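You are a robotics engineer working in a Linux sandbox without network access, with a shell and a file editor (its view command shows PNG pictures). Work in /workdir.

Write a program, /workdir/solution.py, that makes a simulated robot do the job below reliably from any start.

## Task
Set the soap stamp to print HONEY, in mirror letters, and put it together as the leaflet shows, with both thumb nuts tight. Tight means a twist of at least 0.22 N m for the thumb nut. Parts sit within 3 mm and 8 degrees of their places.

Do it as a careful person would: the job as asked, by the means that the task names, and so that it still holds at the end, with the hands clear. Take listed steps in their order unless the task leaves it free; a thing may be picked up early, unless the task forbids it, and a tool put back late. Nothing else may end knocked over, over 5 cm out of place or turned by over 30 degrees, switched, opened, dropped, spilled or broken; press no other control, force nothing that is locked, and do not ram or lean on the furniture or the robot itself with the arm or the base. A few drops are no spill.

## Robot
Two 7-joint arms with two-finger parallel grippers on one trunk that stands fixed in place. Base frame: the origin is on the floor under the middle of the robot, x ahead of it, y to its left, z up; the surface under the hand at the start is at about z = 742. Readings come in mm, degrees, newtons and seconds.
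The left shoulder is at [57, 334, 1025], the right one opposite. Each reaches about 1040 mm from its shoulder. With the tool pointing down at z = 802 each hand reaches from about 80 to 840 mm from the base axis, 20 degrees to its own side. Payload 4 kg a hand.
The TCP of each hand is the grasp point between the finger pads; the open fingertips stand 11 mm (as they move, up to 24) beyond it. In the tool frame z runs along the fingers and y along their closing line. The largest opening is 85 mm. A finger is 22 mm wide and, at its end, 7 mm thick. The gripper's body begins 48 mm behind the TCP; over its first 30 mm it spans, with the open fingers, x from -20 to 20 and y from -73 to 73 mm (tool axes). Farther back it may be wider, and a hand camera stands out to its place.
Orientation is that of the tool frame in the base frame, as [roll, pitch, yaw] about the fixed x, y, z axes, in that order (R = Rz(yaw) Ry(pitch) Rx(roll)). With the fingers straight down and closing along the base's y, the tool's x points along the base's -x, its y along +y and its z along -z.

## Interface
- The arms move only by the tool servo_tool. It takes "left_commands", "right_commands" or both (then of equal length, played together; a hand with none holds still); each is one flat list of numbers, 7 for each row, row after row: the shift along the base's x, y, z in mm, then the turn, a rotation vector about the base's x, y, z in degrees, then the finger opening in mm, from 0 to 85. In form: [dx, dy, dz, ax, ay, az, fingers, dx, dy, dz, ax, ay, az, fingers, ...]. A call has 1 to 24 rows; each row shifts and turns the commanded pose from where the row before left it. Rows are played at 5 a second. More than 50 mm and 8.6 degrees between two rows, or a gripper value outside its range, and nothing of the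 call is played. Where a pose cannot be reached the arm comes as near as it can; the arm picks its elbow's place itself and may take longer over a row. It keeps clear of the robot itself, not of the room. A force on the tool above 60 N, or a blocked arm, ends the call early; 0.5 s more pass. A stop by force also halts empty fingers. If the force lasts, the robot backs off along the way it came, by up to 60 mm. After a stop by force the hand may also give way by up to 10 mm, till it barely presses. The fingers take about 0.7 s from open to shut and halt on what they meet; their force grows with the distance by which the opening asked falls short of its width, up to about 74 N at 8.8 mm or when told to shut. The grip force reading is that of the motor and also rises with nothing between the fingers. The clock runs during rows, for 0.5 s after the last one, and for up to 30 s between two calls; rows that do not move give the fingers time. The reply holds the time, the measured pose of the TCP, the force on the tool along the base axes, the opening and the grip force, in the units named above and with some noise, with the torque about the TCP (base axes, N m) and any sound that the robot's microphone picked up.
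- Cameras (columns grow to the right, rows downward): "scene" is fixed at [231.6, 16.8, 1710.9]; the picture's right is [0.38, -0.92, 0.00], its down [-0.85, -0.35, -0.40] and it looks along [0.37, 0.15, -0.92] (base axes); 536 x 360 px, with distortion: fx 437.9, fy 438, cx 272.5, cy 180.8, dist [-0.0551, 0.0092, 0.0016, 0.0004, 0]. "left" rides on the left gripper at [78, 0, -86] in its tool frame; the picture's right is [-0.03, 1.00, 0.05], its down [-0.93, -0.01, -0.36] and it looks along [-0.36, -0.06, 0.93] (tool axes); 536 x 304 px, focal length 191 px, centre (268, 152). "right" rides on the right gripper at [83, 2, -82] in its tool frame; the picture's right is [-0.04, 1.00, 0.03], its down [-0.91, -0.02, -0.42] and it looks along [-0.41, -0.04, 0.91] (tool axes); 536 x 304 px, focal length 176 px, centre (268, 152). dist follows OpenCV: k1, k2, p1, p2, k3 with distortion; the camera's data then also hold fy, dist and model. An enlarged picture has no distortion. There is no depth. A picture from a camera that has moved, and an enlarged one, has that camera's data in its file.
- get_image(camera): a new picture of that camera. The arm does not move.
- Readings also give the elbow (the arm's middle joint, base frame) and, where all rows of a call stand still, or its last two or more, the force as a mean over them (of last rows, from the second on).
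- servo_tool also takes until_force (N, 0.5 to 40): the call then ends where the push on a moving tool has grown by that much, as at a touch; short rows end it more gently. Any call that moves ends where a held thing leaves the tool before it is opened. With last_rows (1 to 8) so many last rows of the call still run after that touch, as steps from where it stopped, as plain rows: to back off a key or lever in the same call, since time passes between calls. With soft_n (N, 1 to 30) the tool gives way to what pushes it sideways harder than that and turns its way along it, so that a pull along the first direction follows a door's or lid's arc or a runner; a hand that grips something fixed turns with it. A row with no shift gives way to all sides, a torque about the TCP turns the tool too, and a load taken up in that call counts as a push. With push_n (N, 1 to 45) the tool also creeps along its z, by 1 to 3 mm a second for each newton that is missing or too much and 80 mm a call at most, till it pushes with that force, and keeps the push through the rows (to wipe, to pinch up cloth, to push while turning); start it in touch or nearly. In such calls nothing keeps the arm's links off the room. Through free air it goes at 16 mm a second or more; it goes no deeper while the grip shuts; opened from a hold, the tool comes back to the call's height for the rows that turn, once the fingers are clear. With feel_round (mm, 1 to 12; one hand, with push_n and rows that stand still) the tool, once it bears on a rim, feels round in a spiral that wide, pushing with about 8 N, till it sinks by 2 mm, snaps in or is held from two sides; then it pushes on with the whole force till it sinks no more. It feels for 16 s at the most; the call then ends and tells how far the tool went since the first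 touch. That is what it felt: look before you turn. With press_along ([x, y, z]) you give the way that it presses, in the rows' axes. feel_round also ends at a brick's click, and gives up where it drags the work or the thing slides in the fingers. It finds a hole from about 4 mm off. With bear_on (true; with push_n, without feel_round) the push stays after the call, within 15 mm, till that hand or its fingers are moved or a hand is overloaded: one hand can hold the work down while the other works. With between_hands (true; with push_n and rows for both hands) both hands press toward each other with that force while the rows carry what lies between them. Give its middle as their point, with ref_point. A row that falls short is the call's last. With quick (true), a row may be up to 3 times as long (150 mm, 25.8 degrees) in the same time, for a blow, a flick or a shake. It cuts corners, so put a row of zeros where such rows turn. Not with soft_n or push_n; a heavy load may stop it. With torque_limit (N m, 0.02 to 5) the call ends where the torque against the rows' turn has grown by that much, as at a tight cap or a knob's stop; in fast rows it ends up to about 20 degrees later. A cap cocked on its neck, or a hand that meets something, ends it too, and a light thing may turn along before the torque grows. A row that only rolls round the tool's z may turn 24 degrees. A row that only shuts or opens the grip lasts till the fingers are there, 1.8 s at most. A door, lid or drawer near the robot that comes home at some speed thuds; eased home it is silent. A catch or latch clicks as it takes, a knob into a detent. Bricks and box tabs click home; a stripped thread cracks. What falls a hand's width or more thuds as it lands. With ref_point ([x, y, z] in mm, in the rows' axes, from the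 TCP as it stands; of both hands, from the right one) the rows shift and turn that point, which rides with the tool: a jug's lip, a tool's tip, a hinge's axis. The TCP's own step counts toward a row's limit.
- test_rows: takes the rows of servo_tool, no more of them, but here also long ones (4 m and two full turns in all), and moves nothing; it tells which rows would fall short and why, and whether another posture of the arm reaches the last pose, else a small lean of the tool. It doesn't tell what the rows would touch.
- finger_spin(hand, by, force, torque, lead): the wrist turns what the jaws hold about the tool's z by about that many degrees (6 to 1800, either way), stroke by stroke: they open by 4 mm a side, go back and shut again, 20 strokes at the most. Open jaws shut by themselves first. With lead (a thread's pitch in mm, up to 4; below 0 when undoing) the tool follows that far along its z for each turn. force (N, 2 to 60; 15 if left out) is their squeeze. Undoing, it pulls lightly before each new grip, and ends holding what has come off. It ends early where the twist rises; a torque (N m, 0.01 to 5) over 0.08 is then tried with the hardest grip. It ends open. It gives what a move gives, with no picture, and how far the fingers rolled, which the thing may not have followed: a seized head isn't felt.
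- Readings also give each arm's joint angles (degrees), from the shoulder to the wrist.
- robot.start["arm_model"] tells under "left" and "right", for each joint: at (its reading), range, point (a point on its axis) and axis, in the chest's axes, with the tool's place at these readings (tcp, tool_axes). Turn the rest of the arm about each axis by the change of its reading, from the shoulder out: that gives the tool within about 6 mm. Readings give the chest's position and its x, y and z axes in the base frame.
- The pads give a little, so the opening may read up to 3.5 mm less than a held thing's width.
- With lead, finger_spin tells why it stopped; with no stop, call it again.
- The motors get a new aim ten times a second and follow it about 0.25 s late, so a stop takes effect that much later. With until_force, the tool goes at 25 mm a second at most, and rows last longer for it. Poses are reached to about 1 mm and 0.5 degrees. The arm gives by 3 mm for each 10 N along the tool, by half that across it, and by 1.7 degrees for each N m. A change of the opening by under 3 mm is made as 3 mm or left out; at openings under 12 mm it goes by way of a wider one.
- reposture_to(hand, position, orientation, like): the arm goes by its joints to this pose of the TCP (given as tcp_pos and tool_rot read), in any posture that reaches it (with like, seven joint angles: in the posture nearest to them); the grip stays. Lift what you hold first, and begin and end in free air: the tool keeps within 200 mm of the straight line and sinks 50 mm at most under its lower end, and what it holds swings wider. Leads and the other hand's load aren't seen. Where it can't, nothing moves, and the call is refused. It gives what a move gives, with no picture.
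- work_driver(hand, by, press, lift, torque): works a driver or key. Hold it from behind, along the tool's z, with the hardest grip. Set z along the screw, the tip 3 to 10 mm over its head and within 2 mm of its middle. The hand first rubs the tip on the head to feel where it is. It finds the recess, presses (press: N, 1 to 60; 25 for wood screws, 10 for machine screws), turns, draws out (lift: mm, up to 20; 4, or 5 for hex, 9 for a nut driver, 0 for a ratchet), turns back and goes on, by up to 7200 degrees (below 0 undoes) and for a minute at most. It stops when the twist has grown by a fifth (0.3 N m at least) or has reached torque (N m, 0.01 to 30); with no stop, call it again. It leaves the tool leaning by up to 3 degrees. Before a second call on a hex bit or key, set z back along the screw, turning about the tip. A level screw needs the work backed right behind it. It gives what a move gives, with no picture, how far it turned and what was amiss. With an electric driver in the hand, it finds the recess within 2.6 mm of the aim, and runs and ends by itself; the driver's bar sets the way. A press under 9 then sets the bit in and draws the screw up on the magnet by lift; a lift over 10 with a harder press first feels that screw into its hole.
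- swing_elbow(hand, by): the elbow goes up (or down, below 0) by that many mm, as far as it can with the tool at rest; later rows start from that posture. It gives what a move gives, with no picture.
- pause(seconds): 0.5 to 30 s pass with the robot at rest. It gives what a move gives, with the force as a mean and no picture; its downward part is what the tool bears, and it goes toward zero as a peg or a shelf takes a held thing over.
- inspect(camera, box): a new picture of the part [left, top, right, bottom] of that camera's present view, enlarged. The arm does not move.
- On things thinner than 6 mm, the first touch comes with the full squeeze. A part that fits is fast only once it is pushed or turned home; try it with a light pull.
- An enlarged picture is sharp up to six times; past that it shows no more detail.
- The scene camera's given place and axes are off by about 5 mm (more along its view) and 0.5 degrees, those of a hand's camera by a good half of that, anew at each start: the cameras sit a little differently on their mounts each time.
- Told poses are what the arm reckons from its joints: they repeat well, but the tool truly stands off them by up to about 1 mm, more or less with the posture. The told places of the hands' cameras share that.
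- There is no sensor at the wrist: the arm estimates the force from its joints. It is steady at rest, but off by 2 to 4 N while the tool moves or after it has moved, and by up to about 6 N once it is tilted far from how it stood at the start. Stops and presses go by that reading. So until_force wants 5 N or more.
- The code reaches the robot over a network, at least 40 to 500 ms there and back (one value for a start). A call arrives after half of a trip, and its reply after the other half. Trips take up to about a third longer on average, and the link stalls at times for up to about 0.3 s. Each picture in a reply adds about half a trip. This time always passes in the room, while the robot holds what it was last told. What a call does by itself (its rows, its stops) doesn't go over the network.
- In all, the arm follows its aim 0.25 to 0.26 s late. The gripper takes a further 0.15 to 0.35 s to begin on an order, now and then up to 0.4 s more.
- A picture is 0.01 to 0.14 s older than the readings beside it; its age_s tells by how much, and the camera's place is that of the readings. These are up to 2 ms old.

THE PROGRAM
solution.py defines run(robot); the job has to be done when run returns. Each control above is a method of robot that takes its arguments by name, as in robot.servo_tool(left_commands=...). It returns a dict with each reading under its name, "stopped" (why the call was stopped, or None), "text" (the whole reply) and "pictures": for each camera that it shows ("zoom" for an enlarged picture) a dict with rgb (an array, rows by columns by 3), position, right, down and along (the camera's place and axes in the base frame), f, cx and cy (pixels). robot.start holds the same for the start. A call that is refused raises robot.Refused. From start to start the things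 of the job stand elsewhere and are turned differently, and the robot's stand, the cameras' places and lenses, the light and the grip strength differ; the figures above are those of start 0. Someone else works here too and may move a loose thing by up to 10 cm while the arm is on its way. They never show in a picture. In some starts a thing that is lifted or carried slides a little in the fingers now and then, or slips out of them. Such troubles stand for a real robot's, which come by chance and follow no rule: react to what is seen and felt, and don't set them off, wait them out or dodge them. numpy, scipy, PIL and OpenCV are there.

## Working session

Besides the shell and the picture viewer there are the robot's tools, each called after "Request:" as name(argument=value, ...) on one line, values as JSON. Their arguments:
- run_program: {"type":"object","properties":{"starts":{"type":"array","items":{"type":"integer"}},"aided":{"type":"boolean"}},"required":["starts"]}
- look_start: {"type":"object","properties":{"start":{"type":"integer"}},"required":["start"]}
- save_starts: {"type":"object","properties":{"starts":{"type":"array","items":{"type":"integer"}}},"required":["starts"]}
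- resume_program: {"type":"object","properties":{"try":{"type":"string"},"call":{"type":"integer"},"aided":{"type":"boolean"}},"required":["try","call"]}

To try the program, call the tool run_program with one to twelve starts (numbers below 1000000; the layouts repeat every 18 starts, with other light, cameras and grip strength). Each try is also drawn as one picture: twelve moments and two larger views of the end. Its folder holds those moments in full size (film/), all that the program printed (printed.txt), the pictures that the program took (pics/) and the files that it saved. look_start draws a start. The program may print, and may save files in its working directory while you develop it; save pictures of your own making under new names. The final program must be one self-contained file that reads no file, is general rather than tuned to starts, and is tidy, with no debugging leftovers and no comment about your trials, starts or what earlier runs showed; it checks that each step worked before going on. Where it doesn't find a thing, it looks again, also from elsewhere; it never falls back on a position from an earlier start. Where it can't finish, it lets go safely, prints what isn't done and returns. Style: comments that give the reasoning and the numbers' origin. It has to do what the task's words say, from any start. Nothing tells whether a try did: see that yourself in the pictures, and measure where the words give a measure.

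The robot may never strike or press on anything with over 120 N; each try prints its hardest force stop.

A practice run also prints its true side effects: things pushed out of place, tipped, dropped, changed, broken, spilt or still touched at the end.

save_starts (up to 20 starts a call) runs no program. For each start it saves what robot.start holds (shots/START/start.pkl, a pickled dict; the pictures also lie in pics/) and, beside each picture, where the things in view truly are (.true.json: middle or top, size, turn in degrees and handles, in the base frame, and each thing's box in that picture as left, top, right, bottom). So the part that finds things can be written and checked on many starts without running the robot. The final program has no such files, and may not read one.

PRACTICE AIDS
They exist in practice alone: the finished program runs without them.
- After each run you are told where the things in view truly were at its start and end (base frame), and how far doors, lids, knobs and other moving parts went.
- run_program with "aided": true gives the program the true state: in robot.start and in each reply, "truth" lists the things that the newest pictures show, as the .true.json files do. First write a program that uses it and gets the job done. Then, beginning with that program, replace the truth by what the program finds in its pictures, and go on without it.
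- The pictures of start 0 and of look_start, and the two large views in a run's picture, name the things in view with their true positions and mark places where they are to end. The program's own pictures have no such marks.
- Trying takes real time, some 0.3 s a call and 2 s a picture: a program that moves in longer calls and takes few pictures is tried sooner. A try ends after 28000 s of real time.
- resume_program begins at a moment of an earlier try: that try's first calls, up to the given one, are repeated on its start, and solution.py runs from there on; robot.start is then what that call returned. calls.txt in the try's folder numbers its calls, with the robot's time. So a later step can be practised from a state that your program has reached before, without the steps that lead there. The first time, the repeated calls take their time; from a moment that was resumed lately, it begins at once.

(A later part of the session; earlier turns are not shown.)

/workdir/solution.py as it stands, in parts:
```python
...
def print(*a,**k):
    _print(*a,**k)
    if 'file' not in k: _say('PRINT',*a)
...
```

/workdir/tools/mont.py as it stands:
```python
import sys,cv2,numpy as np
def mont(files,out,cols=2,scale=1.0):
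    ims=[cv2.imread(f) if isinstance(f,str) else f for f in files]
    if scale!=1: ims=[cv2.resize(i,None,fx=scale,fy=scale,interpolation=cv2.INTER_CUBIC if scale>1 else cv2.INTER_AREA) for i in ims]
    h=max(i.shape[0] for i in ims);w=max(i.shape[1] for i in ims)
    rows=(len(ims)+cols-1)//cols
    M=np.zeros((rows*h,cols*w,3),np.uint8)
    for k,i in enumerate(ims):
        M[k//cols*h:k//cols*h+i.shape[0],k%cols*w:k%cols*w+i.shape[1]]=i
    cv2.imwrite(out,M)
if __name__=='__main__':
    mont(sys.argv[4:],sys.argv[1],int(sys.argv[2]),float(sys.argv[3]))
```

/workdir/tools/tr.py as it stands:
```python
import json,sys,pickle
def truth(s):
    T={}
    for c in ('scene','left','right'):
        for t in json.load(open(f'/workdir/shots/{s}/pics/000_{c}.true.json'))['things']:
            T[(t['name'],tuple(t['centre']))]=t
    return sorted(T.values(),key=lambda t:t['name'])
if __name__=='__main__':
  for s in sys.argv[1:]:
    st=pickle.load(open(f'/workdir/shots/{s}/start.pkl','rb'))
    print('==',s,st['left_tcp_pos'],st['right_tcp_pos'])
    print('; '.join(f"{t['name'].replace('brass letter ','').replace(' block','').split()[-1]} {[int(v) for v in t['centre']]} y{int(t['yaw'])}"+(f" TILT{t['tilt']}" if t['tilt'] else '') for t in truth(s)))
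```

```bash
cd /workdir && cat src/30_vision.py src/40_finding.py
```

```text
# ---------------------------------------------------------------------------
# Seeing: shapes are searched for in the hand cameras' pictures by their edges
# and colours, and then fitted to the edges.
# ---------------------------------------------------------------------------

DIRECTIONS = 8
UNSEEN = 255


def logs(rgb):
    """Log brightness, so that contrast does not depend on exposure; the 20 keeps the grain of dark areas down."""
    return np.log(rgb.astype(np.float32) + 20)


def join_tiles(tiles):
    """One picture from rows of tiles. Each tile has its own exposure, which is evened out along the seams."""
    rows, columns = len(tiles), len(tiles[0])
    pick = np.eye(rows * columns).reshape(rows, columns, -1)
    links, jumps = [np.ones(rows * columns)], [np.zeros(3)]
    for i, j in np.ndindex(rows, columns):
        for axis, (k, m) in enumerate(((i + 1, j), (i, j + 1))):
            if k < rows and m < columns:
                links.append(pick[k, m] - pick[i, j])
                ratio = (tiles[i][j].take(-1, axis) + 1.0) / (tiles[k][m].take(0, axis) + 1.0)
                jumps.append(stats.trim_mean(np.log(ratio), 0.25))
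    gains = np.exp(np.linalg.lstsq(np.array(links), np.array(jumps), rcond=None)[0]).reshape(rows, columns, 3)
    return np.vstack([np.hstack([np.float32(t * g) for t, g in zip(*row)]) for row in zip(tiles, gains)])


def tints(image):
    """Warmth (log of red to blue) and redness (log of red to green)."""
    red, green, blue = np.moveaxis(np.log(np.exp(image) - 16), -1, 0)
    return red - blue, red - green


def ramp(value, zero, one):
    return np.clip((value - zero) / (one - zero), 0, 1)


def colour_layers(image, wood_warmth, wood_redness, blue_warmth):
    """How much each pixel looks black, brass, red, blue and grey.

    Judging against the table and the blue boards takes out a camera's colour
    cast: bare metal and paper lie a bit under halfway from the one to the other.
    """
    warmth, redness = tints(image)
    cold = (warmth - wood_warmth) / (blue_warmth - wood_warmth)
    light = image.max(2)
    black = ramp(light - np.percentile(light[::4, ::4], 65), -0.4, -0.75)
    red = ramp(redness - wood_redness - 0.2 * (warmth - wood_warmth), 0.2, 0.35)
    brass = ramp(warmth - wood_warmth - 0.2 * black, 0.05, 0.3) * (1 - red)
    blue = ramp(cold, 0.62, 0.8)
    return [black * (1 - brass - red) * (1 - blue), brass, red, blue, ramp(cold, 0.17, 0.33) * (1 - blue) * (1 - black)]


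class View:
    """A picture, with the pose of the hand that took it."""

    def __init__(self, arm, rgb, focal, centre):
        self.arm, self.tool, self.opening = arm, arm.T, arm.width
        self.focal, self.centre = focal, np.array(centre) - 0.5
        self.image = logs(cv2.GaussianBlur(rgb, (0, 0), 0.7))
        self.layers = {}
        self.hand = fingers(PAD, arm.T, arm.width) + fingers(KNUCKLE, arm.T, arm.width)

    def camera(self):
        return self.tool @ self.arm.mount

    def eye(self):
        return self.camera()[:3, 3]

    def pixels(self, rays):
        return rays[..., :2] / np.maximum(rays[..., 2:], 1) * self.focal + self.centre

    def project(self, points):
        return self.pixels(carry(inv(self.camera()), points))

    def unhidden(self, points, things):
        eye = self.eye()
        sight = unit(points - eye)
        clear = np.ones(len(points), bool)
        for thing in things:
            middle = thing.middle() - eye
            near = clear & (middle @ middle - (sight @ middle) ** 2 < (thing.shape.radius * thing.size) ** 2)
            if near.any():
                clear[near] = ~thing.hides(points[near], eye)
        return clear

    def shows(self, points, things=()):
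        """Which points are in the picture and hidden neither by the fingers nor by one of the things."""
        pixels = self.project(points)
        shown = ((pixels > 4) & (pixels < np.array(self.image.shape[1::-1]) - 5)).all(1)
        shown[shown] = self.unhidden(points[shown], [*self.hand, *things])
        return shown

    def outline(self, thing):
        """Points and directions (in the shape's measures) of the thing's outline and marks."""
        edges = thing.shape.edges
        to_eye = carry(inv(thing.placing()), self.eye()) - edges[:, 0]
        edges = edges[(to_eye * edges[:, 2]).sum(1) * (to_eye * edges[:, 3]).sum(1) < 0]
        edges = edges[~thing.hides(carry(thing.placing(), edges[:, 0]), self.eye())]
        return edges[:, 0], edges[:, 1], unit(edges[:, 2] + edges[:, 3])

    def cues(self, shrink):
        """Per pixel of the shrunk picture, from 0 to 100: the five colours, then edges in eight directions."""
        if shrink not in self.layers:
            image = cv2.resize(self.image, None, fx=1 / shrink, fy=1 / shrink, interpolation=cv2.INTER_AREA)
            across, down = (cv2.Sobel(image, -1, *order) / 8 for order in ((1, 0), (0, 1)))
            xx, xy, yy = (across * across).sum(2), (across * down).sum(2), (down * down).sum(2) + 1e-9
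            # Only narrow ridges of slope count: shadows are broad, and wood grain is faint.
            strength = ramp(cv2.morphologyEx(np.sqrt(xx + yy), cv2.MORPH_TOPHAT, np.ones((3, 3))), 0.01, 0.04)
            layers = colour_layers(image, *self.arm.palette)
            for a in np.arange(DIRECTIONS) * np.pi / DIRECTIONS:
                c, s = float(np.cos(a)), float(np.sin(a))
                layers.append(strength * ((s * s * xx - 2 * s * c * xy + c * c * yy) / (xx + yy)) ** 4)
            covered = np.pad(np.zeros(np.array(xx.shape) - 2, np.uint8), 1, constant_values=UNSEEN)
            for part in self.hand:
                hull = cv2.convexHull(np.int32(self.project(part.corners()) / shrink))
                cv2.fillConvexPoly(covered, hull, UNSEEN)
            self.layers[shrink] = np.stack([np.uint8(100 * layer) | covered for layer in layers])
        return self.layers[shrink]

    def evidence(self, thing, others, shifts, step):
        """For each shift of the thing, the sum of its cues and their count: [edges or colours, sum or count, shift]."""
        placing = inv(self.camera()) @ thing.placing()
        points, directions, outward = self.outline(thing)
        run = self.pixels(carry(placing, points + directions)) - self.pixels(carry(placing, points))
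        slants = GREY + 1 + np.round(np.arctan2(run[:, 1], run[:, 0]) / np.pi * DIRECTIONS).astype(int) % DIRECTIONS
        skin, normals = thing.shape.skin[:, 0], thing.shape.skin[:, 1]
        facing = (unit(inv(placing)[:3, 3] - skin) * normals).sum(1) > 0.35
        facing[facing] = ~thing.hides(carry(thing.placing(), skin[facing]), self.eye())
        halo = (points + 1.7 * step * outward)[::3]
        halo = halo[~thing.hides(3 * carry(thing.placing(), halo) - 2 * self.eye(), self.eye())]
        pixel = norm(thing.middle() - self.eye()) / self.focal
        shrink = 2 ** max(0, int(np.log2(step / pixel)))
        cues = self.cues(shrink)
        moves = np.float32(shifts @ self.camera()[:3, :3]).T
        result = []
        for spots, layer in ((points, slants), (skin[facing], thing.shape.colours[facing]), (halo, thing.shape.colours[:1])):
            x, y, z = np.float32(carry(placing, spots)).T[..., None] + moves[:, None]
            zoom = float(self.focal / shrink) / np.maximum(z, 1)
            left, top = np.float32((self.centre + 0.5) / shrink)
            where = (layer[:, None], np.int32(y * zoom + top), np.int32(x * zoom + left))
            values = cues.take(np.ravel_multi_index(where, cues.shape, mode="clip"))
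            seen = (values != UNSEEN) & self.unhidden(carry(thing.placing(), spots), others)[:, None]
            result.append([(values * seen).sum(0) / 100, 0.85 * seen.sum(0) + 0.15 * len(spots)])
        return np.array(result)

    def relief(self, blur):
        """How sharply the picture changes at each pixel; on shiny metal that outlasts a change of light."""
        slope = norm(np.dstack([cv2.Sobel(self.image, -1, *order) for order in ((1, 0), (0, 1))]), axis=2)
        return cv2.GaussianBlur(np.sqrt(slope), (0, 0), blur)

    def surface(self, thing):
        """A few thousand points, evenly spread over the thing as the picture shows it."""
        stride = max(2, int(thing.shape.radius / 8))
        pixels = grid(*[range(0, extent, stride) for extent in self.image.shape[1::-1]])
        behind = carry(self.camera(), 300 * np.c_[(pixels - self.centre) / self.focal, np.ones(len(pixels))])
        share = thing.struck(behind, self.eye())
        return (behind + share[:, None] * (self.eye() - behind))[share > 0]

    def match(self, placing, points, directions, reach):
        """Looks across each outline point for an edge, up to reach mm away (placing: shape to camera).

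        Returns the points that have one, the normals of the planes through
        the camera and those edges, and the size of a pixel there.
        """
        rays = carry(placing, points)
        pixel = rays[:, 2].mean() / self.focal
        at = self.pixels(rays)
        along = unit(self.pixels(carry(placing, points + directions)) - at)
        across = along[:, ::-1] * [1, -1]
        span = max(1.5, round(reach / pixel))
        offsets = np.arange(-span - 1, span + 1.1, 0.5)
        line = at[:, None] + offsets[:, None] * across[:, None]
        profile = np.mean([sample(self.image, line + k * along[:, None]) for k in (-1.5, 0, 1.5)], axis=0)
        slope = norm(profile[:, 2:] - profile[:, :-2], axis=2)
        before, peak, after = slope[:, :-2], slope[:, 1:-1], slope[:, 2:]
        offsets = offsets[2:-2] + 0.25 * (before - after) / np.minimum(before - 2 * peak + after, -1e-6)
        merit = (peak >= np.maximum(before, after)) * (peak > 0.04) * np.sqrt(peak) * np.exp(-(offsets / span) ** 2)
        found = merit.max(1) > 0
        at = at + np.take_along_axis(offsets, merit.argmax(1)[:, None], 1) * across - self.centre
        normals = np.cross(np.c_[at, np.full(len(at), self.focal)], np.c_[along, np.zeros(len(at))])
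        return points[found], unit(normals[found]), pixel


def sample(image, pixels):
    return cv2.remap(image, pixels.astype(np.float32), None, cv2.INTER_LINEAR, borderMode=cv2.BORDER_REPLICATE)


def adjust(sights, doubt, reaches, others=()):
    """Finds the unknowns x that lay the outlines on the pictures' edges (robust Gauss-Newton).

    sights(x) lists (view, camera pose, thing); doubt tells how far from 0 each unknown may be.
    """
    def placings(x):
        return np.array([inv(camera) @ thing.placing() for _, camera, thing in sights(x * doubt)])

    x, unknowns = np.zeros(len(doubt)), np.eye(len(doubt))
    for reach in reaches:
        start = placings(x)
        rates = np.stack([(placings(x + 1e-3 * e) - start) / 1e-3 for e in unknowns], axis=1)
        table = [np.zeros((0, len(x) + 2))]
        for (view, _, thing), placing, rate in zip(sights(x * doubt), start, rates):
            points, directions, _ = view.outline(thing)
            shown = view.shows(carry(thing.placing(), points), others)
            if shown.any():
                points, normals, pixel = view.match(placing, points[shown], directions[shown], reach)
                columns = [(carry(M, points) * normals).sum(1) for M in (placing, *rate)]
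                table.append(np.column_stack([np.full(len(points), pixel), *columns]))
        table = np.vstack(table)
        noise, miss, slopes = 0.15 + table[:, 0], table[:, 1], table[:, 2:]
        change = np.zeros(len(x))
        for softness in (1, 0.5, 0.3, 0.3):
            weights = 1 / (1 + ((miss + slopes @ change) / (softness * reach)) ** 2) / noise ** 2
            change = -np.linalg.solve(slopes.T * weights @ slopes + unknowns, slopes.T * weights @ miss + x)
        x += change
    return x * doubt


def nudged(thing, x):
    """The thing after a shift, a turn about its middle and a change of size."""
    middle = thing.middle()
    other = thing.moved(pose(middle + x[:3], x[3:6]) @ pose(-middle) @ thing.T)
    other.size += x[6]
    return other


def fit(thing, views, others=(), reaches=(2, 1.5, 1, 0.7, 0.5), rise=3, tilt=0, size=0):
    doubt = np.array([3, 3, rise, tilt, tilt, 5, size])
    x = adjust(lambda x: [(v, v.camera(), nudged(thing, x)) for v in views], doubt, reaches, others)
    return nudged(thing, x)


def follow_slide(part, first, view):
    """Where a part (posed in the tool's frame, as of the first view) now is between the fingers.

    It can only shift along the pads and turn on them. One camera is poor at
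    depth, so a slide that does not go the way of gravity has to show clearly.
    """
    points = first.surface(part.moved(first.tool @ part.T))
    points = points[first.shows(points)]
    local = np.float32(carry(inv(first.tool @ part.T), points))
    sight = unit((part.middle() - view.arm.mount[:3, 3]) * (1 - Y))
    ways = np.array([[*np.cross(sight, Y) / 2, 0, 0, 0, 0], [*sight * 3, 0, 0, 0, 0], [0, 0, 0, 0, 5, 0, 0]])
    best = np.zeros(7)
    rounds = [(grid(around(24, 1), around(3, 1), around(6, 1)), 5, 2)]
    rounds += [(grid(*[around(2, 1)] * 3) / n, 1, 1) for n in (2, 4, 4, 8, 16)]
    for tries, stride, blur in rounds:
        slides = best + tries @ ways
        placings = np.float32([inv(view.arm.mount) @ nudged(part, slide).T for slide in slides])
        rays = local[::stride] @ placings[:, :3, :3].swapaxes(1, 2) + placings[:, None, :3, 3]
        unlike = distance.cdist(sample(first.relief(blur), first.project(points[None, ::stride])),
                                sample(view.relief(blur), view.pixels(rays)), "correlation")[0]
        sideways = norm(slides[:, :3] @ view.tool[:2, :3].T, axis=1)
        best = slides[np.nanargmin(unlike + 0.03 * sideways + 0.003 * abs(slides[:, 4]))]
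    return nudged(part, best)


def grid(*spans):
    return np.stack(np.meshgrid(*spans, indexing="ij"), -1).reshape(-1, len(spans)).astype(float)


def around(reach, step):
    return np.arange(-round(reach / step), round(reach / step) + 1) * step


def likeness(thing, views, others, step, shifts=np.zeros((1, 3))):
    """How well the pictures bear the thing out, from 0 to 1, for each shift. Scant evidence counts for less."""
    total = sum((view.evidence(thing, others, shifts, step) for view in views), np.zeros((3, 2, len(shifts))))
    edges, inside, outside = total[:, 0] / (total[:, 1] + 1)
    return edges * (0.25 + 0.75 * inside) * (1 - 0.7 * outside)


def search(guesses, views, others, step, shifts):
    """The guesses, each at its best shift, best first."""
    scores = np.array([likeness(guess, views, others, step, shifts) for guess in guesses])
    return [guesses[i].moved(pose(shifts[scores[i].argmax()]) @ guesses[i].T) for i in np.argsort(-scores.max(1))]


# ---------------------------------------------------------------------------
# Finding the things on the table
# ---------------------------------------------------------------------------

# ups: which of the shape's directions may point up when it lies at rest.
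# period: the turn about its own z after which it looks the same.
Kind = collections.namedtuple("Kind", "name period ups")
KINDS = {
    CLAMP: Kind("window clamp", 180, [Z]),
    BLOCK: Kind("letter block", 180, [Z, X, Y, -Z]),
    SPACER: Kind("spacer", 15, [Z, X]),
    GUIDE: Kind("bar guide", 360, [Z, Y, -Y, X, -Z - 0.2 * X]),
    NUT: Kind("thumb nut", 30, [Z, -Z, X + 0.268 * Y, Z + 0.7 * X]),
}
CHART_X, CHART_Y = np.arange(270, 920, 2), np.arange(-600, 680, 2)  # all of the table that a hand can get at

# Centre lines of the mirrored letters, as seen from above with the block's y pointing up the page.
STROKES = {
    "H": [[(-1, -1), (-1, 1)], [(1, -1), (1, 1)], [(-1, 0), (1, 0)]],
    "O": [[(np.cos(a), np.sin(a)) for a in np.linspace(0, 2 * np.pi, 17)]],
    "N": [[(1, -1), (1, 1), (-1, -1), (-1, 1)]],
    "E": [[(-1, 1), (1, 1), (1, -1), (-1, -1)], [(1, 0), (-0.6, 0)]],
    "Y": [[(-1, 1), (0, 0), (1, 1)], [(0, 0), (0, -1)]],
    "K": [[(1, -1), (1, 1)], [(-1, 1), (1, 0), (-1, -1)]],
    "L": [[(1, 1), (1, -1), (-1, -1)]],
}


def named(part):
    return f"{KINDS[part.shape].name} {part.letter or ''}".strip()


@functools.cache
def glyph(letter, turn):
    """The letter's picture at 4 pixels a mm: centre lines 8 x 11.4 mm, strokes 2.6 mm wide."""
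    ink = [dotted(*pair, 0.3) for line in STROKES[letter] for pair in itertools.pairwise(np.multiply(line, [4, 5.7]))]
    xs, ys = around(5.5, 0.25), around(7, 0.25)
    apart = distance.cdist(grid(xs, ys), np.vstack(ink)).min(1).reshape(len(xs), len(ys))
    return np.float32(np.rot90(ramp(apart, 1.7, 0.9), turn // 90))


def read_letter(block, views, others):
    """The block with its letter named and its y axis up that letter; unchanged if no picture shows it clearly."""
    xs, ys = around(6.75, 0.25), around(8.25, 0.25)
    points = carry(block.placing(), grid(xs, ys, [34.7]))
    choices = [(letter, turn) for letter in STROKES for turn in ((0,) if letter in "HON" else (0, 180))]
    total, weight = np.zeros(len(choices)), 0.01
    for view in views:
        facing = unit(view.eye() - points.mean(0)) @ block.T[:3, 2]
        if facing > 0.3 and view.shows(points, others).mean() > 0.9:
            face = sample(view.image, view.project(points).reshape(len(xs), len(ys), 2))[..., 0]
            total += [facing ** 3 * cv2.matchTemplate(face, glyph(*c), cv2.TM_CCOEFF_NORMED).max() for c in choices]
            weight += facing ** 3
    second, best = np.sort(total / weight)[-2:]
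    if best < 0.65 or best - second < 0.12:  # H and N, the most alike, score about 0.2 apart
        return block
    letter, turn = choices[total.argmax()]
    block = block.moved(block.T @ turned(Z * turn))
    block.letter = letter
    return block


def resting(shape, size, up, yaw, spot):
    """The shape with its direction `up` pointing up, its middle over the spot and its lowest corner level with it."""
    thing = Thing(shape, turned(Z * yaw) @ inv(frame((0, 0, 0), X if up @ Z else Z, up)), size)
    return thing.moved(pose(spot - np.r_[thing.middle()[:2], thing.corners()[:, 2].min()]) @ thing.T)


def facing(thing, direction, period=180):
    """The thing turned by whole periods, so that its y axis points as nearly as can be in that direction."""
    return max((thing.moved(thing.T @ turned(Z * turn)) for turn in range(0, 360, period)),
               key=lambda other: other.T[:3, 1] @ direction)


def levelled(thing):
    """A fit tilts by up to 4 degrees where a part in fact lies flat."""
    up = max(np.r_[thing.T[:3, :3].T, -thing.T[:3, :3].T], key=lambda axis: axis[2])
    return nudged(thing, np.r_[0, 0, 0, np.degrees(np.cross(up, Z)), 0]) if angle(up, Z) < 5 else thing


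def measure_palette(views, table):
    """The tints of the table (most of what is seen) and of the blue boards (the coldest few percent)."""
    points = grid(CHART_X[40:240:4], CHART_Y[::4], [table])
    warmth, redness = tints(np.vstack([sample(v.image, v.project(points)[None])[0, v.shows(points)] for v in views]))
    return [float(np.percentile(*pick)) for pick in ((warmth, 60), (redness, 60), (warmth, 3))]


def draw_charts(views, height):
    """Plans of the table, 2 mm a cell: one for each colour, and one of the bare wood. Steep views count most."""
    points = grid(CHART_X, CHART_Y, [height])
    total, weight = np.zeros((GREY + 1, len(points))), np.full(len(points), 0.02)
    for view in views:
        shown = view.shows(points)
        column, row = np.int32(view.project(points[shown]) / 2).T
        steep = unit(view.eye() - points[shown])[:, 2] ** 8
        total[:, shown] += steep * (view.cues(2)[:GREY + 1, row, column] % UNSEEN) / 100
        weight[shown] += steep
    charts = (total / weight).reshape(GREY + 1, len(CHART_X), -1)
    wood = (charts.sum(0) < 0.45) & (weight.reshape(len(CHART_X), -1) > 0.06)
    patches = ndimage.label(ndimage.binary_opening(wood, iterations=2))[0]
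    top = np.argwhere(patches == 1 + np.bincount(patches.ravel())[1:].argmax())
    top = cv2.fillConvexPoly(np.zeros(wood.shape), cv2.convexHull(np.int32(top[:, ::-1])), 1)
    return charts * top, wood * top


def peaks(chart, apart, least):
    """Cells of the chart's highest spots, highest first."""
    chart = chart.copy()
    while chart.max() > least:
        i, j = np.unravel_index(chart.argmax(), chart.shape)
        yield i, j
        chart[np.hypot(CHART_X[:, None] - CHART_X[i], CHART_Y - CHART_Y[j]) < apart] = 0


def nearest_views(views, point, count):
    return sorted(views, key=lambda v: -v.shows(point + ring(0, 20, 0, 6)).mean() / norm(v.eye() - point) ** 2)[:count]


def best_fit(guesses, views, others, **freedom):
    """Fits each guess and returns the one that the pictures bear out best, with its score set."""
    fitted = [fit(guess, views, others, **freedom) for guess in guesses]
    for thing in fitted:
        thing.score = likeness(thing, views, others, 1 + thing.shape.radius / 150)[0]
    return max(fitted, key=lambda thing: thing.score)


def taken(spot, others):
    return any(other.hides(spot[None] + 10 * Z, spot + 400 * Z)[0] for other in others)


def find_large(shape, charts, views, others, sizes, levels):
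    """The best match for a large thing, sought where its footprint fits the chart of its colour."""
    yaws = np.arange(-90, 90, 3)
    matches = []
    for yaw in yaws:
        corners = carry(turned(Z * yaw), shape.corners)[:, 1::-1] * np.mean(sizes) / 2
        half = int(abs(corners).max()) + 9
        inside = cv2.fillConvexPoly(np.zeros((2 * half + 1,) * 2), cv2.convexHull(np.int32(corners + half + 0.5)), 1)
        rim = cv2.dilate(inside, cv2.getStructuringElement(cv2.MORPH_ELLIPSE, (15, 15))) - inside
        kernel = inside / inside.sum() - 0.7 * rim / rim.sum()
        matches.append(cv2.filter2D(charts[shape.colours[0]], -1, kernel, borderType=cv2.BORDER_REPLICATE))
    shifts = grid(around(shape.radius / 7, 4), around(shape.radius / 4, 4), np.subtract(levels, levels[0]))
    best = Thing(shape, pose())
    for i, j in itertools.islice(peaks(np.max(matches, axis=0), 110, 0.01), 5):
        spot, yaw = np.array([CHART_X[i], CHART_Y[j], levels[0]]), yaws[np.argmax([m[i, j] for m in matches])]
        near = nearest_views(views, spot, 6)
        guesses = [Thing(shape, pose(spot, Z * (yaw + turn)), size) for turn in (-3, 0, 3, 90) for size in sizes]
        thing = best_fit(search(guesses, near, others, 5, shifts)[:3], near, others,
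                         reaches=(6, 4, 3, 2, 1.5, 1), size=0.03 * (len(sizes) > 1))
        best = max(best, thing, key=lambda t: t.score)
        if best.score > 0.42:
            break
    return best


def find_small(shape, count, charts, views, others, size, table, last_seen):
    """Up to count small parts of one shape, sought at all spots of their colours, whichever way they lie."""
    kind = KINDS[shape]
    step, reach = 1 + shape.radius / 25, 4 + 0.4 * shape.radius
    chart = ndimage.gaussian_filter(charts[np.unique(shape.colours)].sum(0), shape.radius / 8)
    matches = [best_fit([Thing(shape, thing.T, size)], nearest_views(views, thing.middle(), 4), others, tilt=5)
               for thing in last_seen if thing.shape is shape]
    for i, j in peaks(chart, 8 + 0.7 * shape.radius, 0.35):
        spot = np.array([CHART_X[i], CHART_Y[j], table])
        if not taken(spot, [other for other in others if other.shape is LEAFLET or other.shape.radius < 50]):
            near = nearest_views(views, spot, 4)
            below = max([8] + [o.corners()[:, 2].max() - table for o in others if o.shape is not LEAFLET
                               and o.gap(spot + 10 * Z) < 20])
            shifts = grid(around(reach, step), around(reach, step), np.arange(0, below + 4, 8 * size))
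            guesses = [resting(shape, size, up, yaw, spot) for up in kind.ups
                       for yaw in range(0, 360 if up[:2].any() else kind.period, 15)]
            matches.append(best_fit(search(guesses, near[:3], [], step, shifts)[:4], near, others, tilt=5))
    found = []
    for thing in sorted(matches, key=lambda t: -t.score):
        if thing.score > 0.15 and all(other.gap(thing.middle()) > 4 for other in found):
            found.append(levelled(thing))
    return found[:count]
```

```bash
cd /workdir && cat dev/hooks.py dev/off.py mk.sh tools/ed.py; ls runs; df -h . | tail -1
```

```text
# ---- development hooks (never in the final program)
import pickle as _pk, time as _tm, traceback as _tb, sys as _sys
np.set_printoptions(precision=2,suppress=True,linewidth=200)
class _Rec:
    def __init__(s,robot):
        s.r=robot;s.start=robot.start;s.Refused=robot.Refused;s.log=[];s.t=0;s.n=0;s.truth=robot.start.get('truth')
    def __getattr__(s,name):
        def f(**k):
            try: r=getattr(s.r,name)(**k)
            except s.Refused as e: _say('REFUSED',name,k,e);raise
            s.n+=1;s.t=r.get('t',s.t);s.last=r
            if name!='inspect': s.log.append((s.n,name,k,dict(r,pictures=None)))
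            extra=' | '.join(l for l in r['text'].split('\n') if l and not l.startswith(('t:','left_','right_','chest','stopped','left joints allow','right joints allow')))
            if name not in('inspect','get_image') and (r.get('stopped') or extra): _say('  reply',name,{a:b for a,b in k.items() if 'commands' not in a and a not in('position','orientation','like')},(r.get('stopped') or '').replace('the force on the tool changed by as much as was asked','force').split('; the commanded')[0],'|',extra[:300])
            return r
        return f
_LOGF=open('log.txt','w');_VF=open('views.pkl','wb');_B=[];_NV=[0]
def _say(*a): print('[%d %.0f v%d]'%(_R.n,_R.t,_NV[0]-1),*a,file=_LOGF,flush=True)
_SN={v:k for k,v in list(globals().items()) if isinstance(v,Shape)}
def _nm(t): return t.letter or _SN[t.shape].lower()
def _ds(t): return '%s %s y%.1f t%.1f s%.2f'%(_nm(t),t.middle().round(1),heading(t.T[:,0]),angle(t.T[:3,2],Z),t.score)
def _pt(t): return t and (_SN[t.shape],t.T,t.size,t.letter,t.score)
def _wrap(owner,name,after=None,before=None):
    g=globals();f=g[name] if owner is None else getattr(owner,name)
    def w(*a,**k):
        b=before(*a,**k) if before else None
        r=f(*a,**k)
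        if after: after(b if before else r,*a,**k)
        return r
    if owner is None: g[name]=w
    else: setattr(owner,name,w)
def _view(r,v,arm,rgb,focal,centre):
    b=_B[0];_NV[0]+=1
    _pk.dump(dict(n=_R.n,arm=arm.name,T=arm.T,width=arm.width,mount=arm.mount,palette=arm.palette,held=_pt(arm.held),things=[_pt(t) for t in b.things()],mounted=len(b.mounted),table=b.table,
      rgb=cv2.imencode('.jpg',np.clip(rgb[...,::-1],0,255).astype(np.uint8),[cv2.IMWRITE_JPEG_QUALITY,98,cv2.IMWRITE_JPEG_SAMPLING_FACTOR,cv2.IMWRITE_JPEG_SAMPLING_FACTOR_444])[1],focal=focal,centre=centre,
      where=[f.name for f in _tb.extract_stack() if f.name not in('w','_view','picture','look','run','<module>')][-3:]),_VF);_VF.flush()
_wrap(View,'__init__',_view)
_wrap(Bench,'__init__',lambda r,b,*a:_B.append(b))
_wrap(Bench,'take_stock',lambda r,b,*a:_say('STOCK table %.1f size %.3f wall %.0f\n   '%(b.table,b.base.size,b.arms[0].wall),'\n    '.join(_ds(t) for t in [b.base]+b.fixtures+b.loose)))
_wrap(None,'plan_transfer',lambda r,*a,**k:_say('PLAN',r.arm.name,_ds(r.part),'->',_ds(r.target),'w%.1f'%r.grasp.width,'tilt %.0f/%.0f'%tuple(angle((t.T@r.grasp.T)[:3,2],-Z) for t in (r.part,r.target)),'tip',carry(r.grasp.T,Z*fingertip(r.grasp.width)).round(1),'final' if r.final else ''))
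_wrap(Arm,'hold',lambda r,a,p,g,*_:_say('  HOLD w%.1f/%.1f'%(a.width,g.width),'off',(a.held.middle()-p.moved(inv(g.T)).middle()).round(1),'r%.1f'%step_between(inv(g.T),a.held.T)[4]))
_wrap(None,'follow_slide',lambda r,p,*a:(norm(step_between(p.T,r.T))>.01) and _say('  SLIDE',(r.middle()-p.middle())[[0,2]].round(1),'r%.1f'%step_between(p.T,r.T)[4]))
_wrap(Bench,'refit_base',lambda b,j,*a:_say('  BASE d',step_between(b.T,j.base.T)[[0,1,5]].round(1)),lambda j,*a:j.base)
_wrap(Job,'examine',lambda T,j,a,p,*_:_say('  SEEN',_ds(p),'d',step_between(T,p.T)[[0,1,5]].round(1)),lambda j,a,p,*_:p.T)
_wrap(Job,'sits',lambda r,j,p,s:norm(p.middle()-j.seated(s).middle())<12 and _say('  SITS',r,(p.middle()-j.seated(s).middle()).round(1)))
_wrap(Arm,'lower',lambda r,a,T,f:(f!=8 or r>1) and _say('  LOWER %d short %.1f'%(f,r-{12:4,6:3}.get(f,0)),step_between(T,a.T)[:2].round(1),'F',a.force))
def _lk(r,t,*a):
    w=_sys._getframe(2).f_code.co_name
    if (w=='examine' and r[0]<.36) or (w=='sight_base' and r[0]<.25) or w=='take_stock': _say('  LOW',w,_nm(t),r)
_wrap(None,'likeness',_lk)
_print=print
def print(*a,**k):
    _print(*a,**k)
    if 'file' not in k: _say('PRINT',*a)
_run=run
def run(robot):
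    global _R
    _R=_Rec(robot);t0=_tm.time()
    try: _run(_R)
    except BaseException: _say(_tb.format_exc());raise
    finally:
        _say('END real %.0f cpu %.0f'%(_tm.time()-t0,_tm.process_time()))
        _pk.dump((dict(robot.start,pictures={c:dict(p,rgb=None) for c,p in robot.start['pictures'].items()}),_R.log),open('rec.pkl','wb'))
import sys,glob,pickle,time,types
sys.path.insert(0,'/workdir/tools')
from mont import mont
from tr import truth
for f in sorted(glob.glob('/workdir/src/*.py')): exec(compile(open(f).read(),f,'exec'))
np.set_printoptions(precision=2,suppress=True,linewidth=170)
def load(d):
    s=int(d.split('start')[1]);st=pickle.load(open(f'/workdir/shots/{s}/start.pkl','rb'));A={};V=[]
    for h in ('left','right'):
        p=st['pictures'][h];T=pose(st[h+'_tcp_pos']);T[:3,:3]=Rotation.from_euler('xyz',st[h+'_tool_rot'],degrees=True).as_matrix()
        A[h]=types.SimpleNamespace(name=h,mount=inv(T)@frame(p['position'],p['right'],p['along']))
    for c in pickle.load(open(d+'/log.pkl','rb')):
        a=A[c['hand']];a.T=pose(c['p']);a.T[:3,:3]=c['R'];a.width=c['w']
        rgb=cv2.imdecode(c['rgb'],1)[...,::-1]
        tiles=[np.hsplit(r,rgb.shape[1]//536) for r in np.vsplit(rgb,rgb.shape[0]//304)]
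        v=View(a,join_tiles(tiles),c['f'],(c['cx'],c['cy']));v.tag=c['tag'];V.append(v)
    return s,A,V
SH={'block':BLOCK,'spacer':SPACER,'guide':GUIDE,'nut':NUT,'clamp':CLAMP,'base':BASE}
def true_things(tr):
    out=[];s=[t for t in tr if 'base' in t['name']][0]['size'][0]/200
    for t in tr:
        k=t['name'].split()[-1];sh=SH.get(k) or (TYPE_BOARD if 'type' in t['name'] else FITTINGS_BOARD)
        th=Thing(sh,pose(t['centre'],Z*t['yaw'])@pose(-sh.middle*s),s);th.name=t['name'];th.tilt=t['tilt']
        if k=='block': th.letter=t['name'].split()[2].upper()
        out.append(th)
    return out
def bgr(v): return np.clip(np.exp(v.image)-20,0,255).astype(np.uint8)[...,::-1].copy()
def crop(v,things,others=(),px=300,margin=1.25):
    th=things[0];c=v.project(th.middle());r=th.shape.radius*th.size*margin*v.focal/carry(inv(v.camera()),th.middle())[2];k=px/2/r
    im=cv2.warpAffine(bgr(v),np.array([[k,0,px/2-k*c[0]],[0,k,px/2-k*c[1]]]),(px,px),flags=cv2.INTER_CUBIC)
    for th in things:
        p=v.outline(th)[0];p=p[v.shows(carry(th.placing(),p),others)]
        for u in np.round((v.project(carry(th.placing(),p))-c)*k+px/2).astype(int):
            if (u>=0).all() and (u<px-1).all(): im[u[1]:u[1]+2,u[0]:u[0]+2]=(0,255,0)
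    return im
RUNS=sorted(glob.glob('/workdir/runs/00[78]_*'),key=lambda d:int(d.split('start')[1]))
def loadgt(d):
    s,A,V=load(d);M,R=pickle.load(open('/workdir/dev/gt.pkl','rb'))[s];TT=[]
    for h in A: A[h].mount=M[h]
    for n,T,sz in R:
        k=n.split()[-1];t=Thing(SH.get(k) or (TYPE_BOARD if 'type' in n else FITTINGS_BOARD),T,sz);t.name=n;TT.append(t)
        if k=='block': t.letter=n.split()[2].upper()
    return s,A,V,TT

def th(p):
    if not p: return None
    t=Thing(globals()[p[0]],p[1],p[2]);t.letter,t.score=p[3:];return t
def rawviews(run):
    f=open(f'/workdir/runs/{run}/views.pkl','rb');out=[]
    while True:
        try: out.append(pickle.load(f))
        except Exception: return out
def mkview(c):
    a=types.SimpleNamespace(name=c['arm'],T=c['T'],width=c['width'],mount=c['mount'],palette=c['palette'],held=th(c['held']))
    v=View(a,np.float32(cv2.imdecode(c['rgb'],1)[...,::-1]),c['focal'],c['centre'])
    v.things=[th(p) for p in c['things']];v.held=a.held;v.load=a.held and [a.held.moved(a.T@a.held.T)];v.where=c['where'];v.n=c['n'];v.table=c['table'];v.mounted=c['mounted']
    return v
def label(im,s): cv2.putText(im,str(s),(4,16),0,.5,(0,255,255),1);return im
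SN={v:k for k,v in list(globals().items()) if isinstance(v,Shape)}
def ds(t): return '%s %s y%.1f t%.1f s%.2f'%(t.letter or SN[t.shape].lower(),t.middle().round(1),heading(t.T[:,0]),angle(t.T[:3,2],Z),t.score)
#!/bin/bash
cd /workdir; cat src/*.py "$@" dev/hooks.py > solution.py; python -c "import ast;ast.parse(open('solution.py').read())"
def sub(f,a,b):
    import glob
    f=f if '/' in f else glob.glob(f'/workdir/src/{f}*')[0]
    s=open(f).read();assert s.count(a)==1,(f,a,s.count(a));open(f,'w').write(s.replace(a,b))
def between(f,a,b,new):
    import glob
    f=f if '/' in f else glob.glob(f'/workdir/src/{f}*')[0]
    s=open(f).read();assert s.count(a)==1,(f,a,s.count(a));i=s.index(a);j=s.index(b,i+1) if b else len(s);open(f,'w').write(s[:i]+new+s[j:])
002_start0
003_start0
006_start0
007_start1
008_start10
008_start11
008_start18
008_start19
008_start2
008_start3
008_start4
008_start5
008_start6
008_start7
008_start8
008_start9
009_start0
010_start0
011_start12
011_start13
011_start14
011_start15
011_start16
011_start17
012_start0
012_start16
012_start2
013_start15
013_start16
013_start2
013_start20
013_start33
013_start34
/dev/vda        252G  2.6G   79G   4% /
```

```bash
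cd /workdir && ./mk.sh && python - <<'E'
import ast,builtins,symtable
src=open('solution.py').read()
t=symtable.symtable(src,'s','exec')
g={s.get_name() for s in t.get_symbols() if s.is_assigned() or s.is_imported()}|set(dir(builtins))
def walk(t):
    for s in t.get_symbols():
        if s.is_global() and s.is_referenced() and s.get_name() not in g: print('undefined',s.get_name(),t.get_name())
    for c in t.get_children(): walk(c)
walk(t)
E
```

```text
undefined _R _say
undefined _R _view
undefined _R run
```

Request:
run_program(starts=[13,2,1,0], aided=true)

```text
start 13: the program ran to its end; ended at 2360 s after 1923 calls; force stops 0; side effects: none; picture: runs/014_start13/film.png
truly, at the start (base frame, mm): stamp base middle [633.0, -138.0, 771.0], turned -177.0 degrees; brass letter h block middle [809.0, 41.0, 758.0], turned 100.0 degrees; brass letter o block middle [808.0, 89.0, 758.0], turned -6.0 degrees; brass letter n block middle [631.0, 98.0, 766.0], turned -106.0 degrees; brass letter e block middle [665.0, 24.0, 751.0], turned -13.0 degrees; brass letter y block middle [823.0, 151.0, 758.0], turned 149.0 degrees; window clamp middle [719.0, -331.0, 765.0], turned 103.0 degrees; black spacer middle [553.0, -283.0, 755.0], turned -134.0 degrees; red bar guide middle [647.0, -283.0, 758.0], turned -74.0 degrees; black spacer middle [584.0, -349.0, 755.0], turned -38.0 degrees; red bar guide middle [631.0, -396.0, 758.0], turned -67.0 degrees; thumb nut middle [574.0, -230.0, 756.0], turned 109.0 degrees; thumb nut middle [582.0, -420.0, 756.0], turned -94.0 degrees; brass letter l block middle [646.0, 136.0, 766.0], turned 69.0 degrees; brass letter k block middle [660.0, 174.0, 766.0], turned -111.0 degrees; type board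 middle [696.0, 139.0, 748.0], turned -111.0 degrees
truly, at the end (base frame, mm): stamp base middle [633.0, -138.0, 771.0], turned -177.0 degrees; brass letter h block middle [603.0, -140.0, 771.0], turned 3.0 degrees; brass letter o block middle [618.0, -139.0, 771.0], turned 3.0 degrees; brass letter n block middle [633.0, -138.0, 771.0], turned 4.0 degrees; brass letter e block middle [649.0, -137.0, 771.0], turned -177.0 degrees; brass letter y block middle [664.0, -136.0, 771.0], turned -177.0 degrees; window clamp middle [633.0, -139.0, 780.0], turned -177.0 degrees; black spacer middle [709.0, -133.0, 768.0], turned -128.0 degrees; red bar guide middle [647.0, -283.0, 758.0], turned -74.0 degrees; black spacer middle [557.0, -143.0, 768.0], turned -17.0 degrees; red bar guide middle [631.0, -396.0, 758.0], turned -67.0 degrees; thumb nut middle [574.0, -230.0, 756.0], turned 109.0 degrees; thumb nut middle [582.0, -420.0, 756.0], turned -94.0 degrees; brass letter k block middle [660.0, 174.0, 766.0], turned -111.0 degrees; brass letter l block middle [646.0, 136.0, 766.0], turned 69.0 degrees; fittings board middle [650.0, -326.0, 750.0], turned -89.0 degrees
Looking again: the letter block O has slipped out of the fingers.
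Looking again: the letter block O has slipped out of the fingers.
Looking again: the letter block H has slipped out of the fingers.
Looking again: the right hand did not get to where it was sent.
Looking again: the window clamp is not where it should be.
Looking again: no hand can take the window clamp to its place.
Looking again: no hand can take the window clamp to its place.
Looking again: no hand can take the window clamp to its place.
Looking again: no hand can take the window clamp to its place.
Looking again: no hand can take the window clamp to its place.
Not done: window clamp, bar guide, bar guide, thumb nut, thumb nut.

start 2: the program ran to its end; ended at 1217 s after 1201 calls; force stops 0; side effects: none; picture: runs/014_start2/film.png
truly, at the start (base frame, mm): stamp base middle [552.0, 1.0, 760.0], turned 17.0 degrees; brass letter h block middle [660.0, 156.0, 748.0], turned 178.0 degrees; brass letter o block middle [739.0, 260.0, 748.0], turned -67.0 degrees; brass letter n block middle [703.0, 146.0, 748.0], turned -134.0 degrees; brass letter e block middle [586.0, 323.0, 756.0], turned -103.0 degrees; brass letter y block middle [711.0, 217.0, 748.0], turned -111.0 degrees; window clamp middle [668.0, -221.0, 756.0], turned 102.0 degrees; black spacer middle [524.0, -179.0, 746.0], turned -57.0 degrees; red bar guide middle [583.0, -153.0, 749.0], turned 107.0 degrees; black spacer middle [520.0, -225.0, 746.0], turned 32.0 degrees; red bar guide middle [584.0, -277.0, 749.0], turned -133.0 degrees; thumb nut middle [508.0, -126.0, 747.0], turned 100.0 degrees; thumb nut middle [713.0, -207.0, 742.0], turned -137.0 degrees; brass letter l block middle [573.0, 249.0, 756.0], turned 80.0 degrees; brass letter k block middle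 [579.0, 286.0, 756.0], turned -100.0 degrees; type board middle [618.0, 260.0, 739.0], turned -100.0 degrees
truly, at the end (base frame, mm): stamp base middle [552.0, 1.0, 760.0], turned 17.0 degrees; brass letter h block middle [525.0, -8.0, 760.0], turned -163.0 degrees; brass letter o block middle [539.0, -3.0, 760.0], turned 17.0 degrees; brass letter n block middle [552.0, 1.0, 760.0], turned -163.0 degrees; brass letter e block middle [566.0, 5.0, 760.0], turned -163.0 degrees; brass letter y block middle [579.0, 9.0, 760.0], turned -163.0 degrees; window clamp middle [552.0, 1.0, 769.0], turned -163.0 degrees; black spacer middle [619.0, 22.0, 757.0], turned -53.0 degrees; red bar guide middle [583.0, -153.0, 749.0], turned 107.0 degrees; black spacer middle [486.0, -19.0, 757.0], turned 49.0 degrees; red bar guide middle [583.0, -277.0, 749.0], turned -133.0 degrees; thumb nut middle [508.0, -126.0, 747.0], turned 100.0 degrees; thumb nut middle [713.0, -207.0, 742.0], turned -137.0 degrees; brass letter k block middle [579.0, 286.0, 756.0], turned -100.0 degrees; brass letter l block middle [573.0, 249.0, 756.0], turned 80.0 degrees; type board middle [618.0, 260.0, 739.0], turned -100.0 degrees
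Looking again: the window clamp is not where it should be.
Looking again: no hand can take the window clamp to its place.
Looking again: no hand can take the window clamp to its place.
Looking again: no hand can take the window clamp to its place.
Looking again: no hand can take the window clamp to its place.
Looking again: no hand can take the window clamp to its place.
Not done: window clamp, bar guide, bar guide, thumb nut, thumb nut.

start 1: the program ran to its end; ended at 876 s after 712 calls; force stops 0; side effects: none; picture: runs/014_start1/film.png
truly, at the start (base frame, mm): stamp base middle [670.0, 16.0, 781.0], turned 23.0 degrees; brass letter h block middle [547.0, 175.0, 760.0], turned 178.0 degrees; brass letter o block middle [768.0, 177.0, 760.0], turned -76.0 degrees; brass letter n block middle [640.0, 150.0, 767.0], turned 172.0 degrees; brass letter e block middle [809.0, 273.0, 760.0], turned -101.0 degrees; brass letter y block middle [784.0, 238.0, 767.0], turned 20.0 degrees; window clamp middle [698.0, -242.0, 775.0], turned 69.0 degrees; black spacer middle [662.0, -156.0, 764.0], turned 7.0 degrees; red bar guide middle [623.0, -186.0, 768.0], turned -58.0 degrees; black spacer middle [541.0, -243.0, 764.0], turned 130.0 degrees; red bar guide middle [619.0, -265.0, 768.0], turned -110.0 degrees; thumb nut middle [581.0, -126.0, 765.0], turned -15.0 degrees; thumb nut middle [610.0, -319.0, 765.0], turned 19.0 degrees; fittings board middle [642.0, -243.0, 759.0], turned -100.0 degrees; brass letter k block middle [628.0, 292.0, 776.0], turned -101.0 degrees
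truly, at the end (base frame, mm): stamp base middle [670.0, 16.0, 781.0], turned 23.0 degrees; brass letter h block middle [524.0, 244.0, 760.0], turned -174.0 degrees; brass letter o block middle [375.0, -73.0, 760.0], turned -30.0 degrees; brass letter n block middle [640.0, 150.0, 767.0], turned 172.0 degrees; brass letter e block middle [476.0, -53.0, 760.0], turned -150.0 degrees; brass letter y block middle [435.0, 28.0, 756.0], turned 119.0 degrees; window clamp middle [698.0, -242.0, 775.0], turned 69.0 degrees; black spacer middle [662.0, -156.0, 764.0], turned 7.0 degrees; red bar guide middle [623.0, -186.0, 768.0], turned -58.0 degrees; black spacer middle [541.0, -243.0, 764.0], turned 130.0 degrees; red bar guide middle [619.0, -265.0, 768.0], turned -110.0 degrees; thumb nut middle [581.0, -126.0, 765.0], turned -15.0 degrees; thumb nut middle [610.0, -319.0, 765.0], turned 19.0 degrees; brass letter k block middle [628.0, 292.0, 776.0], turned -101.0 degrees; brass letter l block middle [618.0, 250.0, 776.0], turned 79.0 degrees; type board middle [670.0, 262.0, 757.0], turned -101.0 degrees
Looking again: the letter block Y has slipped out of the fingers.
Looking again: the letter block is not where it should be.
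Looking again: the letter block has slipped out of the fingers.
Not done: letter block Y, letter block E, letter block N, letter block O, letter block H, spacer, spacer, window clamp, bar guide, bar guide, thumb nut, thumb nut.

start 0: the program ran to its end; ended at 1745 s after 1502 calls; force stops 0; side effects: none; picture: runs/014_start0/film.png
truly, at the start (base frame, mm): stamp base middle [576.0, 135.0, 772.0], turned -91.0 degrees; brass letter h block middle [680.0, 387.0, 768.0], turned 153.0 degrees; brass letter o block middle [626.0, 330.0, 768.0], turned 80.0 degrees; brass letter n block middle [538.0, 326.0, 768.0], turned 80.0 degrees; brass letter e block middle [508.0, 254.0, 759.0], turned 68.0 degrees; brass letter y block middle [553.0, 254.0, 759.0], turned 101.0 degrees; window clamp middle [643.0, -143.0, 767.0], turned 70.0 degrees; black spacer middle [528.0, -71.0, 756.0], turned 174.0 degrees; red bar guide middle [584.0, -65.0, 760.0], turned -80.0 degrees; black spacer middle [635.0, 11.0, 748.0], turned -17.0 degrees; red bar guide middle [556.0, -158.0, 760.0], turned -14.0 degrees; thumb nut middle [572.0, 0.0, 750.0], turned 124.0 degrees; thumb nut middle [457.0, -153.0, 754.0], turned 87.0 degrees; brass letter l block middle [545.0, 366.0, 768.0], turned 80.0 degrees; brass letter k block middle [552.0, 406.0, 768.0], turned -100.0 degrees; type board middle [593.0, 378.0, 750.0], turned -100.0 degrees
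truly, at the end (base frame, mm): stamp base middle [573.0, 135.0, 772.0], turned -92.0 degrees; brass letter h block middle [571.0, 104.0, 773.0], turned 88.0 degrees; brass letter o block middle [572.0, 119.0, 773.0], turned 88.0 degrees; brass letter n block middle [573.0, 135.0, 773.0], turned 88.0 degrees; brass letter e block middle [574.0, 150.0, 773.0], turned -92.0 degrees; brass letter y block middle [574.0, 165.0, 773.0], turned -92.0 degrees; window clamp middle [573.0, 134.0, 782.0], turned 88.0 degrees; black spacer middle [570.0, 59.0, 770.0], turned 172.0 degrees; red bar guide middle [570.0, 71.0, 792.0], turned -93.0 degrees; black spacer middle [576.0, 210.0, 770.0], turned -20.0 degrees; red bar guide middle [575.0, 197.0, 792.0], turned 88.0 degrees; thumb nut middle [576.0, 210.0, 802.0], turned -22.0 degrees; thumb nut middle [706.0, 50.0, 750.0], turned 137.0 degrees; brass letter k block middle [552.0, 406.0, 768.0], turned -100.0 degrees; brass letter l block middle [545.0, 366.0, 768.0], turned 80.0 degrees; type board middle [593.0, 378.0, 750.0], turned -100.0 degrees
Looking again: the left hand did not get to where it was sent.
Looking again: the thumb nut is not where it should be.
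Looking again: no hand can take the thumb nut to its place.
Looking again: no hand can take the thumb nut to its place.
Looking again: no hand can take the thumb nut to its place.
Looking again: no hand can take the thumb nut to its place.
Not done: thumb nut.
```

```bash
cd /workdir && ls runs | tail -5 && cut -c1-190 runs/014_start2/log.txt | grep -v '^    ' | tail -50
```

```text
013_start34
014_start0
014_start1
014_start13
014_start2
[370 435 v53]   LOW examine spacer [0.35]
[373 438 v54]   SEEN spacer [ 524.3 -179.   746.4] y-151.7 t0.0 s0.43 d [-0.4  0.3 -0.5]
[380 450 v55]   HOLD w18.6/18.8 off [-0.3  0.1  0.4] r0.1
[387 458 v56]   SLIDE [0. 0.] r0.6
[391 462 v57]   SLIDE [-0.6  0.7] r-1.3
[391 462 v57]   BASE d [ 0.7  0.3 -0. ]
[397 471 v57]   LOWER 12 short 0.1 [0.1 0.2] F [-1.9 -0.2  6.5]
[406 482 v59]   SEEN spacer [618.4  21.5 757.8] y-151.0 t0.0 s0.74 d [-0.   0.1 -3. ]
[406 482 v59]   SITS True [0.1 0.3 0. ]
[406 482 v59] PLAN right spacer [ 520.3 -225.4  746.1] y31.1 t0.0 s0.63 -> spacer [485.7 -19.9 757.8] y47.2 t0.0 s0.00 w18.8 tilt 0/0 tip [0.  0.  2.8] final
[410 489 v60]   LOW examine spacer [0.35]
[413 492 v61]   SEEN spacer [ 519.7 -225.5  746.1] y29.8 t0.0 s0.45 d [-0.5 -0.1 -1.3]
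[420 503 v62]   HOLD w18.6/18.8 off [-0.2  0.   0.4] r0.1
[430 511 v63]   SLIDE [-0.5  0.6] r-0.9
[438 516 v64]   SLIDE [-0.6  0.7] r-1.3
[438 516 v64]   BASE d [-0.3 -0.1 -0. ]
[443 526 v64]   LOWER 12 short -0.4 [0. 0.] F [-2.6 -1.3  6.1]
[452 537 v66]   SEEN spacer [485.4 -19.6 757.8] y43.0 t0.0 s0.72 d [-0.1  0.3 -4.3]
[452 537 v66]   SITS True [-0.   0.4  0. ]
[452 537 v66] PLAN right clamp [ 667.9 -221.   757. ] y-78.3 t0.0 s0.49 -> clamp [551.7   0.5 769. ] y17.2 t0.0 s0.00 w46.9 tilt 0/0 tip [-25.   -0.   -2.8] final
[464 550 v68]   SEEN clamp [ 667.8 -221.   757. ] y-78.2 t0.0 s0.58 d [-0.1  0.   0.1]
[478 563 v69]   HOLD w46.7/46.9 off [ 0.8 -0.   0.6] r0.3
[490 575 v70]   SLIDE [0. 0.] r0.0
[501 583 v71]   SLIDE [0. 0.] r0.0
[501 583 v71]   BASE d [ 0.3 -0.3 -0.3]
[505 592 v71]   LOWER 12 short 0.4 [0.3 0.5] F [-1.4  1.6  5.3]
[514 600 v72]   LOW examine clamp [0.24]
[514 600 v72] PRINT Looking again: the window clamp is not where it should be.
[652 698 v84]   LOW take_stock base [0.27]
[652 698 v84]   BASE d [0.  0.1 0.1]
[652 698 v84] STOCK table 732.9 size 0.939 wall 542
[652 698 v84] PRINT Looking again: no hand can take the window clamp to its place.
[789 822 v96]   LOW take_stock base [0.29]
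[789 822 v96]   BASE d [ 0.1  0.  -0.1]
[789 822 v96] STOCK table 732.9 size 0.939 wall 588
[789 822 v96] PRINT Looking again: no hand can take the window clamp to its place.
[926 942 v108]   LOW take_stock base [0.32]
[926 942 v108]   BASE d [-0.  -0.   0.2]
[926 942 v108] STOCK table 732.9 size 0.939 wall 610
[926 942 v108] PRINT Looking again: no hand can take the window clamp to its place.
[1063 1064 v120]   LOW take_stock base [0.26]
[1063 1064 v120]   BASE d [ 0.1  0.1 -0.1]
[1063 1064 v120] STOCK table 732.9 size 0.939 wall 516
[1063 1064 v120] PRINT Looking again: no hand can take the window clamp to its place.
[1200 1185 v132]   LOW take_stock base [0.26]
[1200 1185 v132]   BASE d [ 0.  -0.1 -0. ]
[1200 1185 v132] STOCK table 732.9 size 0.939 wall 588
[1200 1185 v132] PRINT Looking again: no hand can take the window clamp to its place.
[1201 1217 v132] PRINT Not done: window clamp, bar guide, bar guide, thumb nut, thumb nut.
[1201 1217 v132] END real 1182 cpu 286
```

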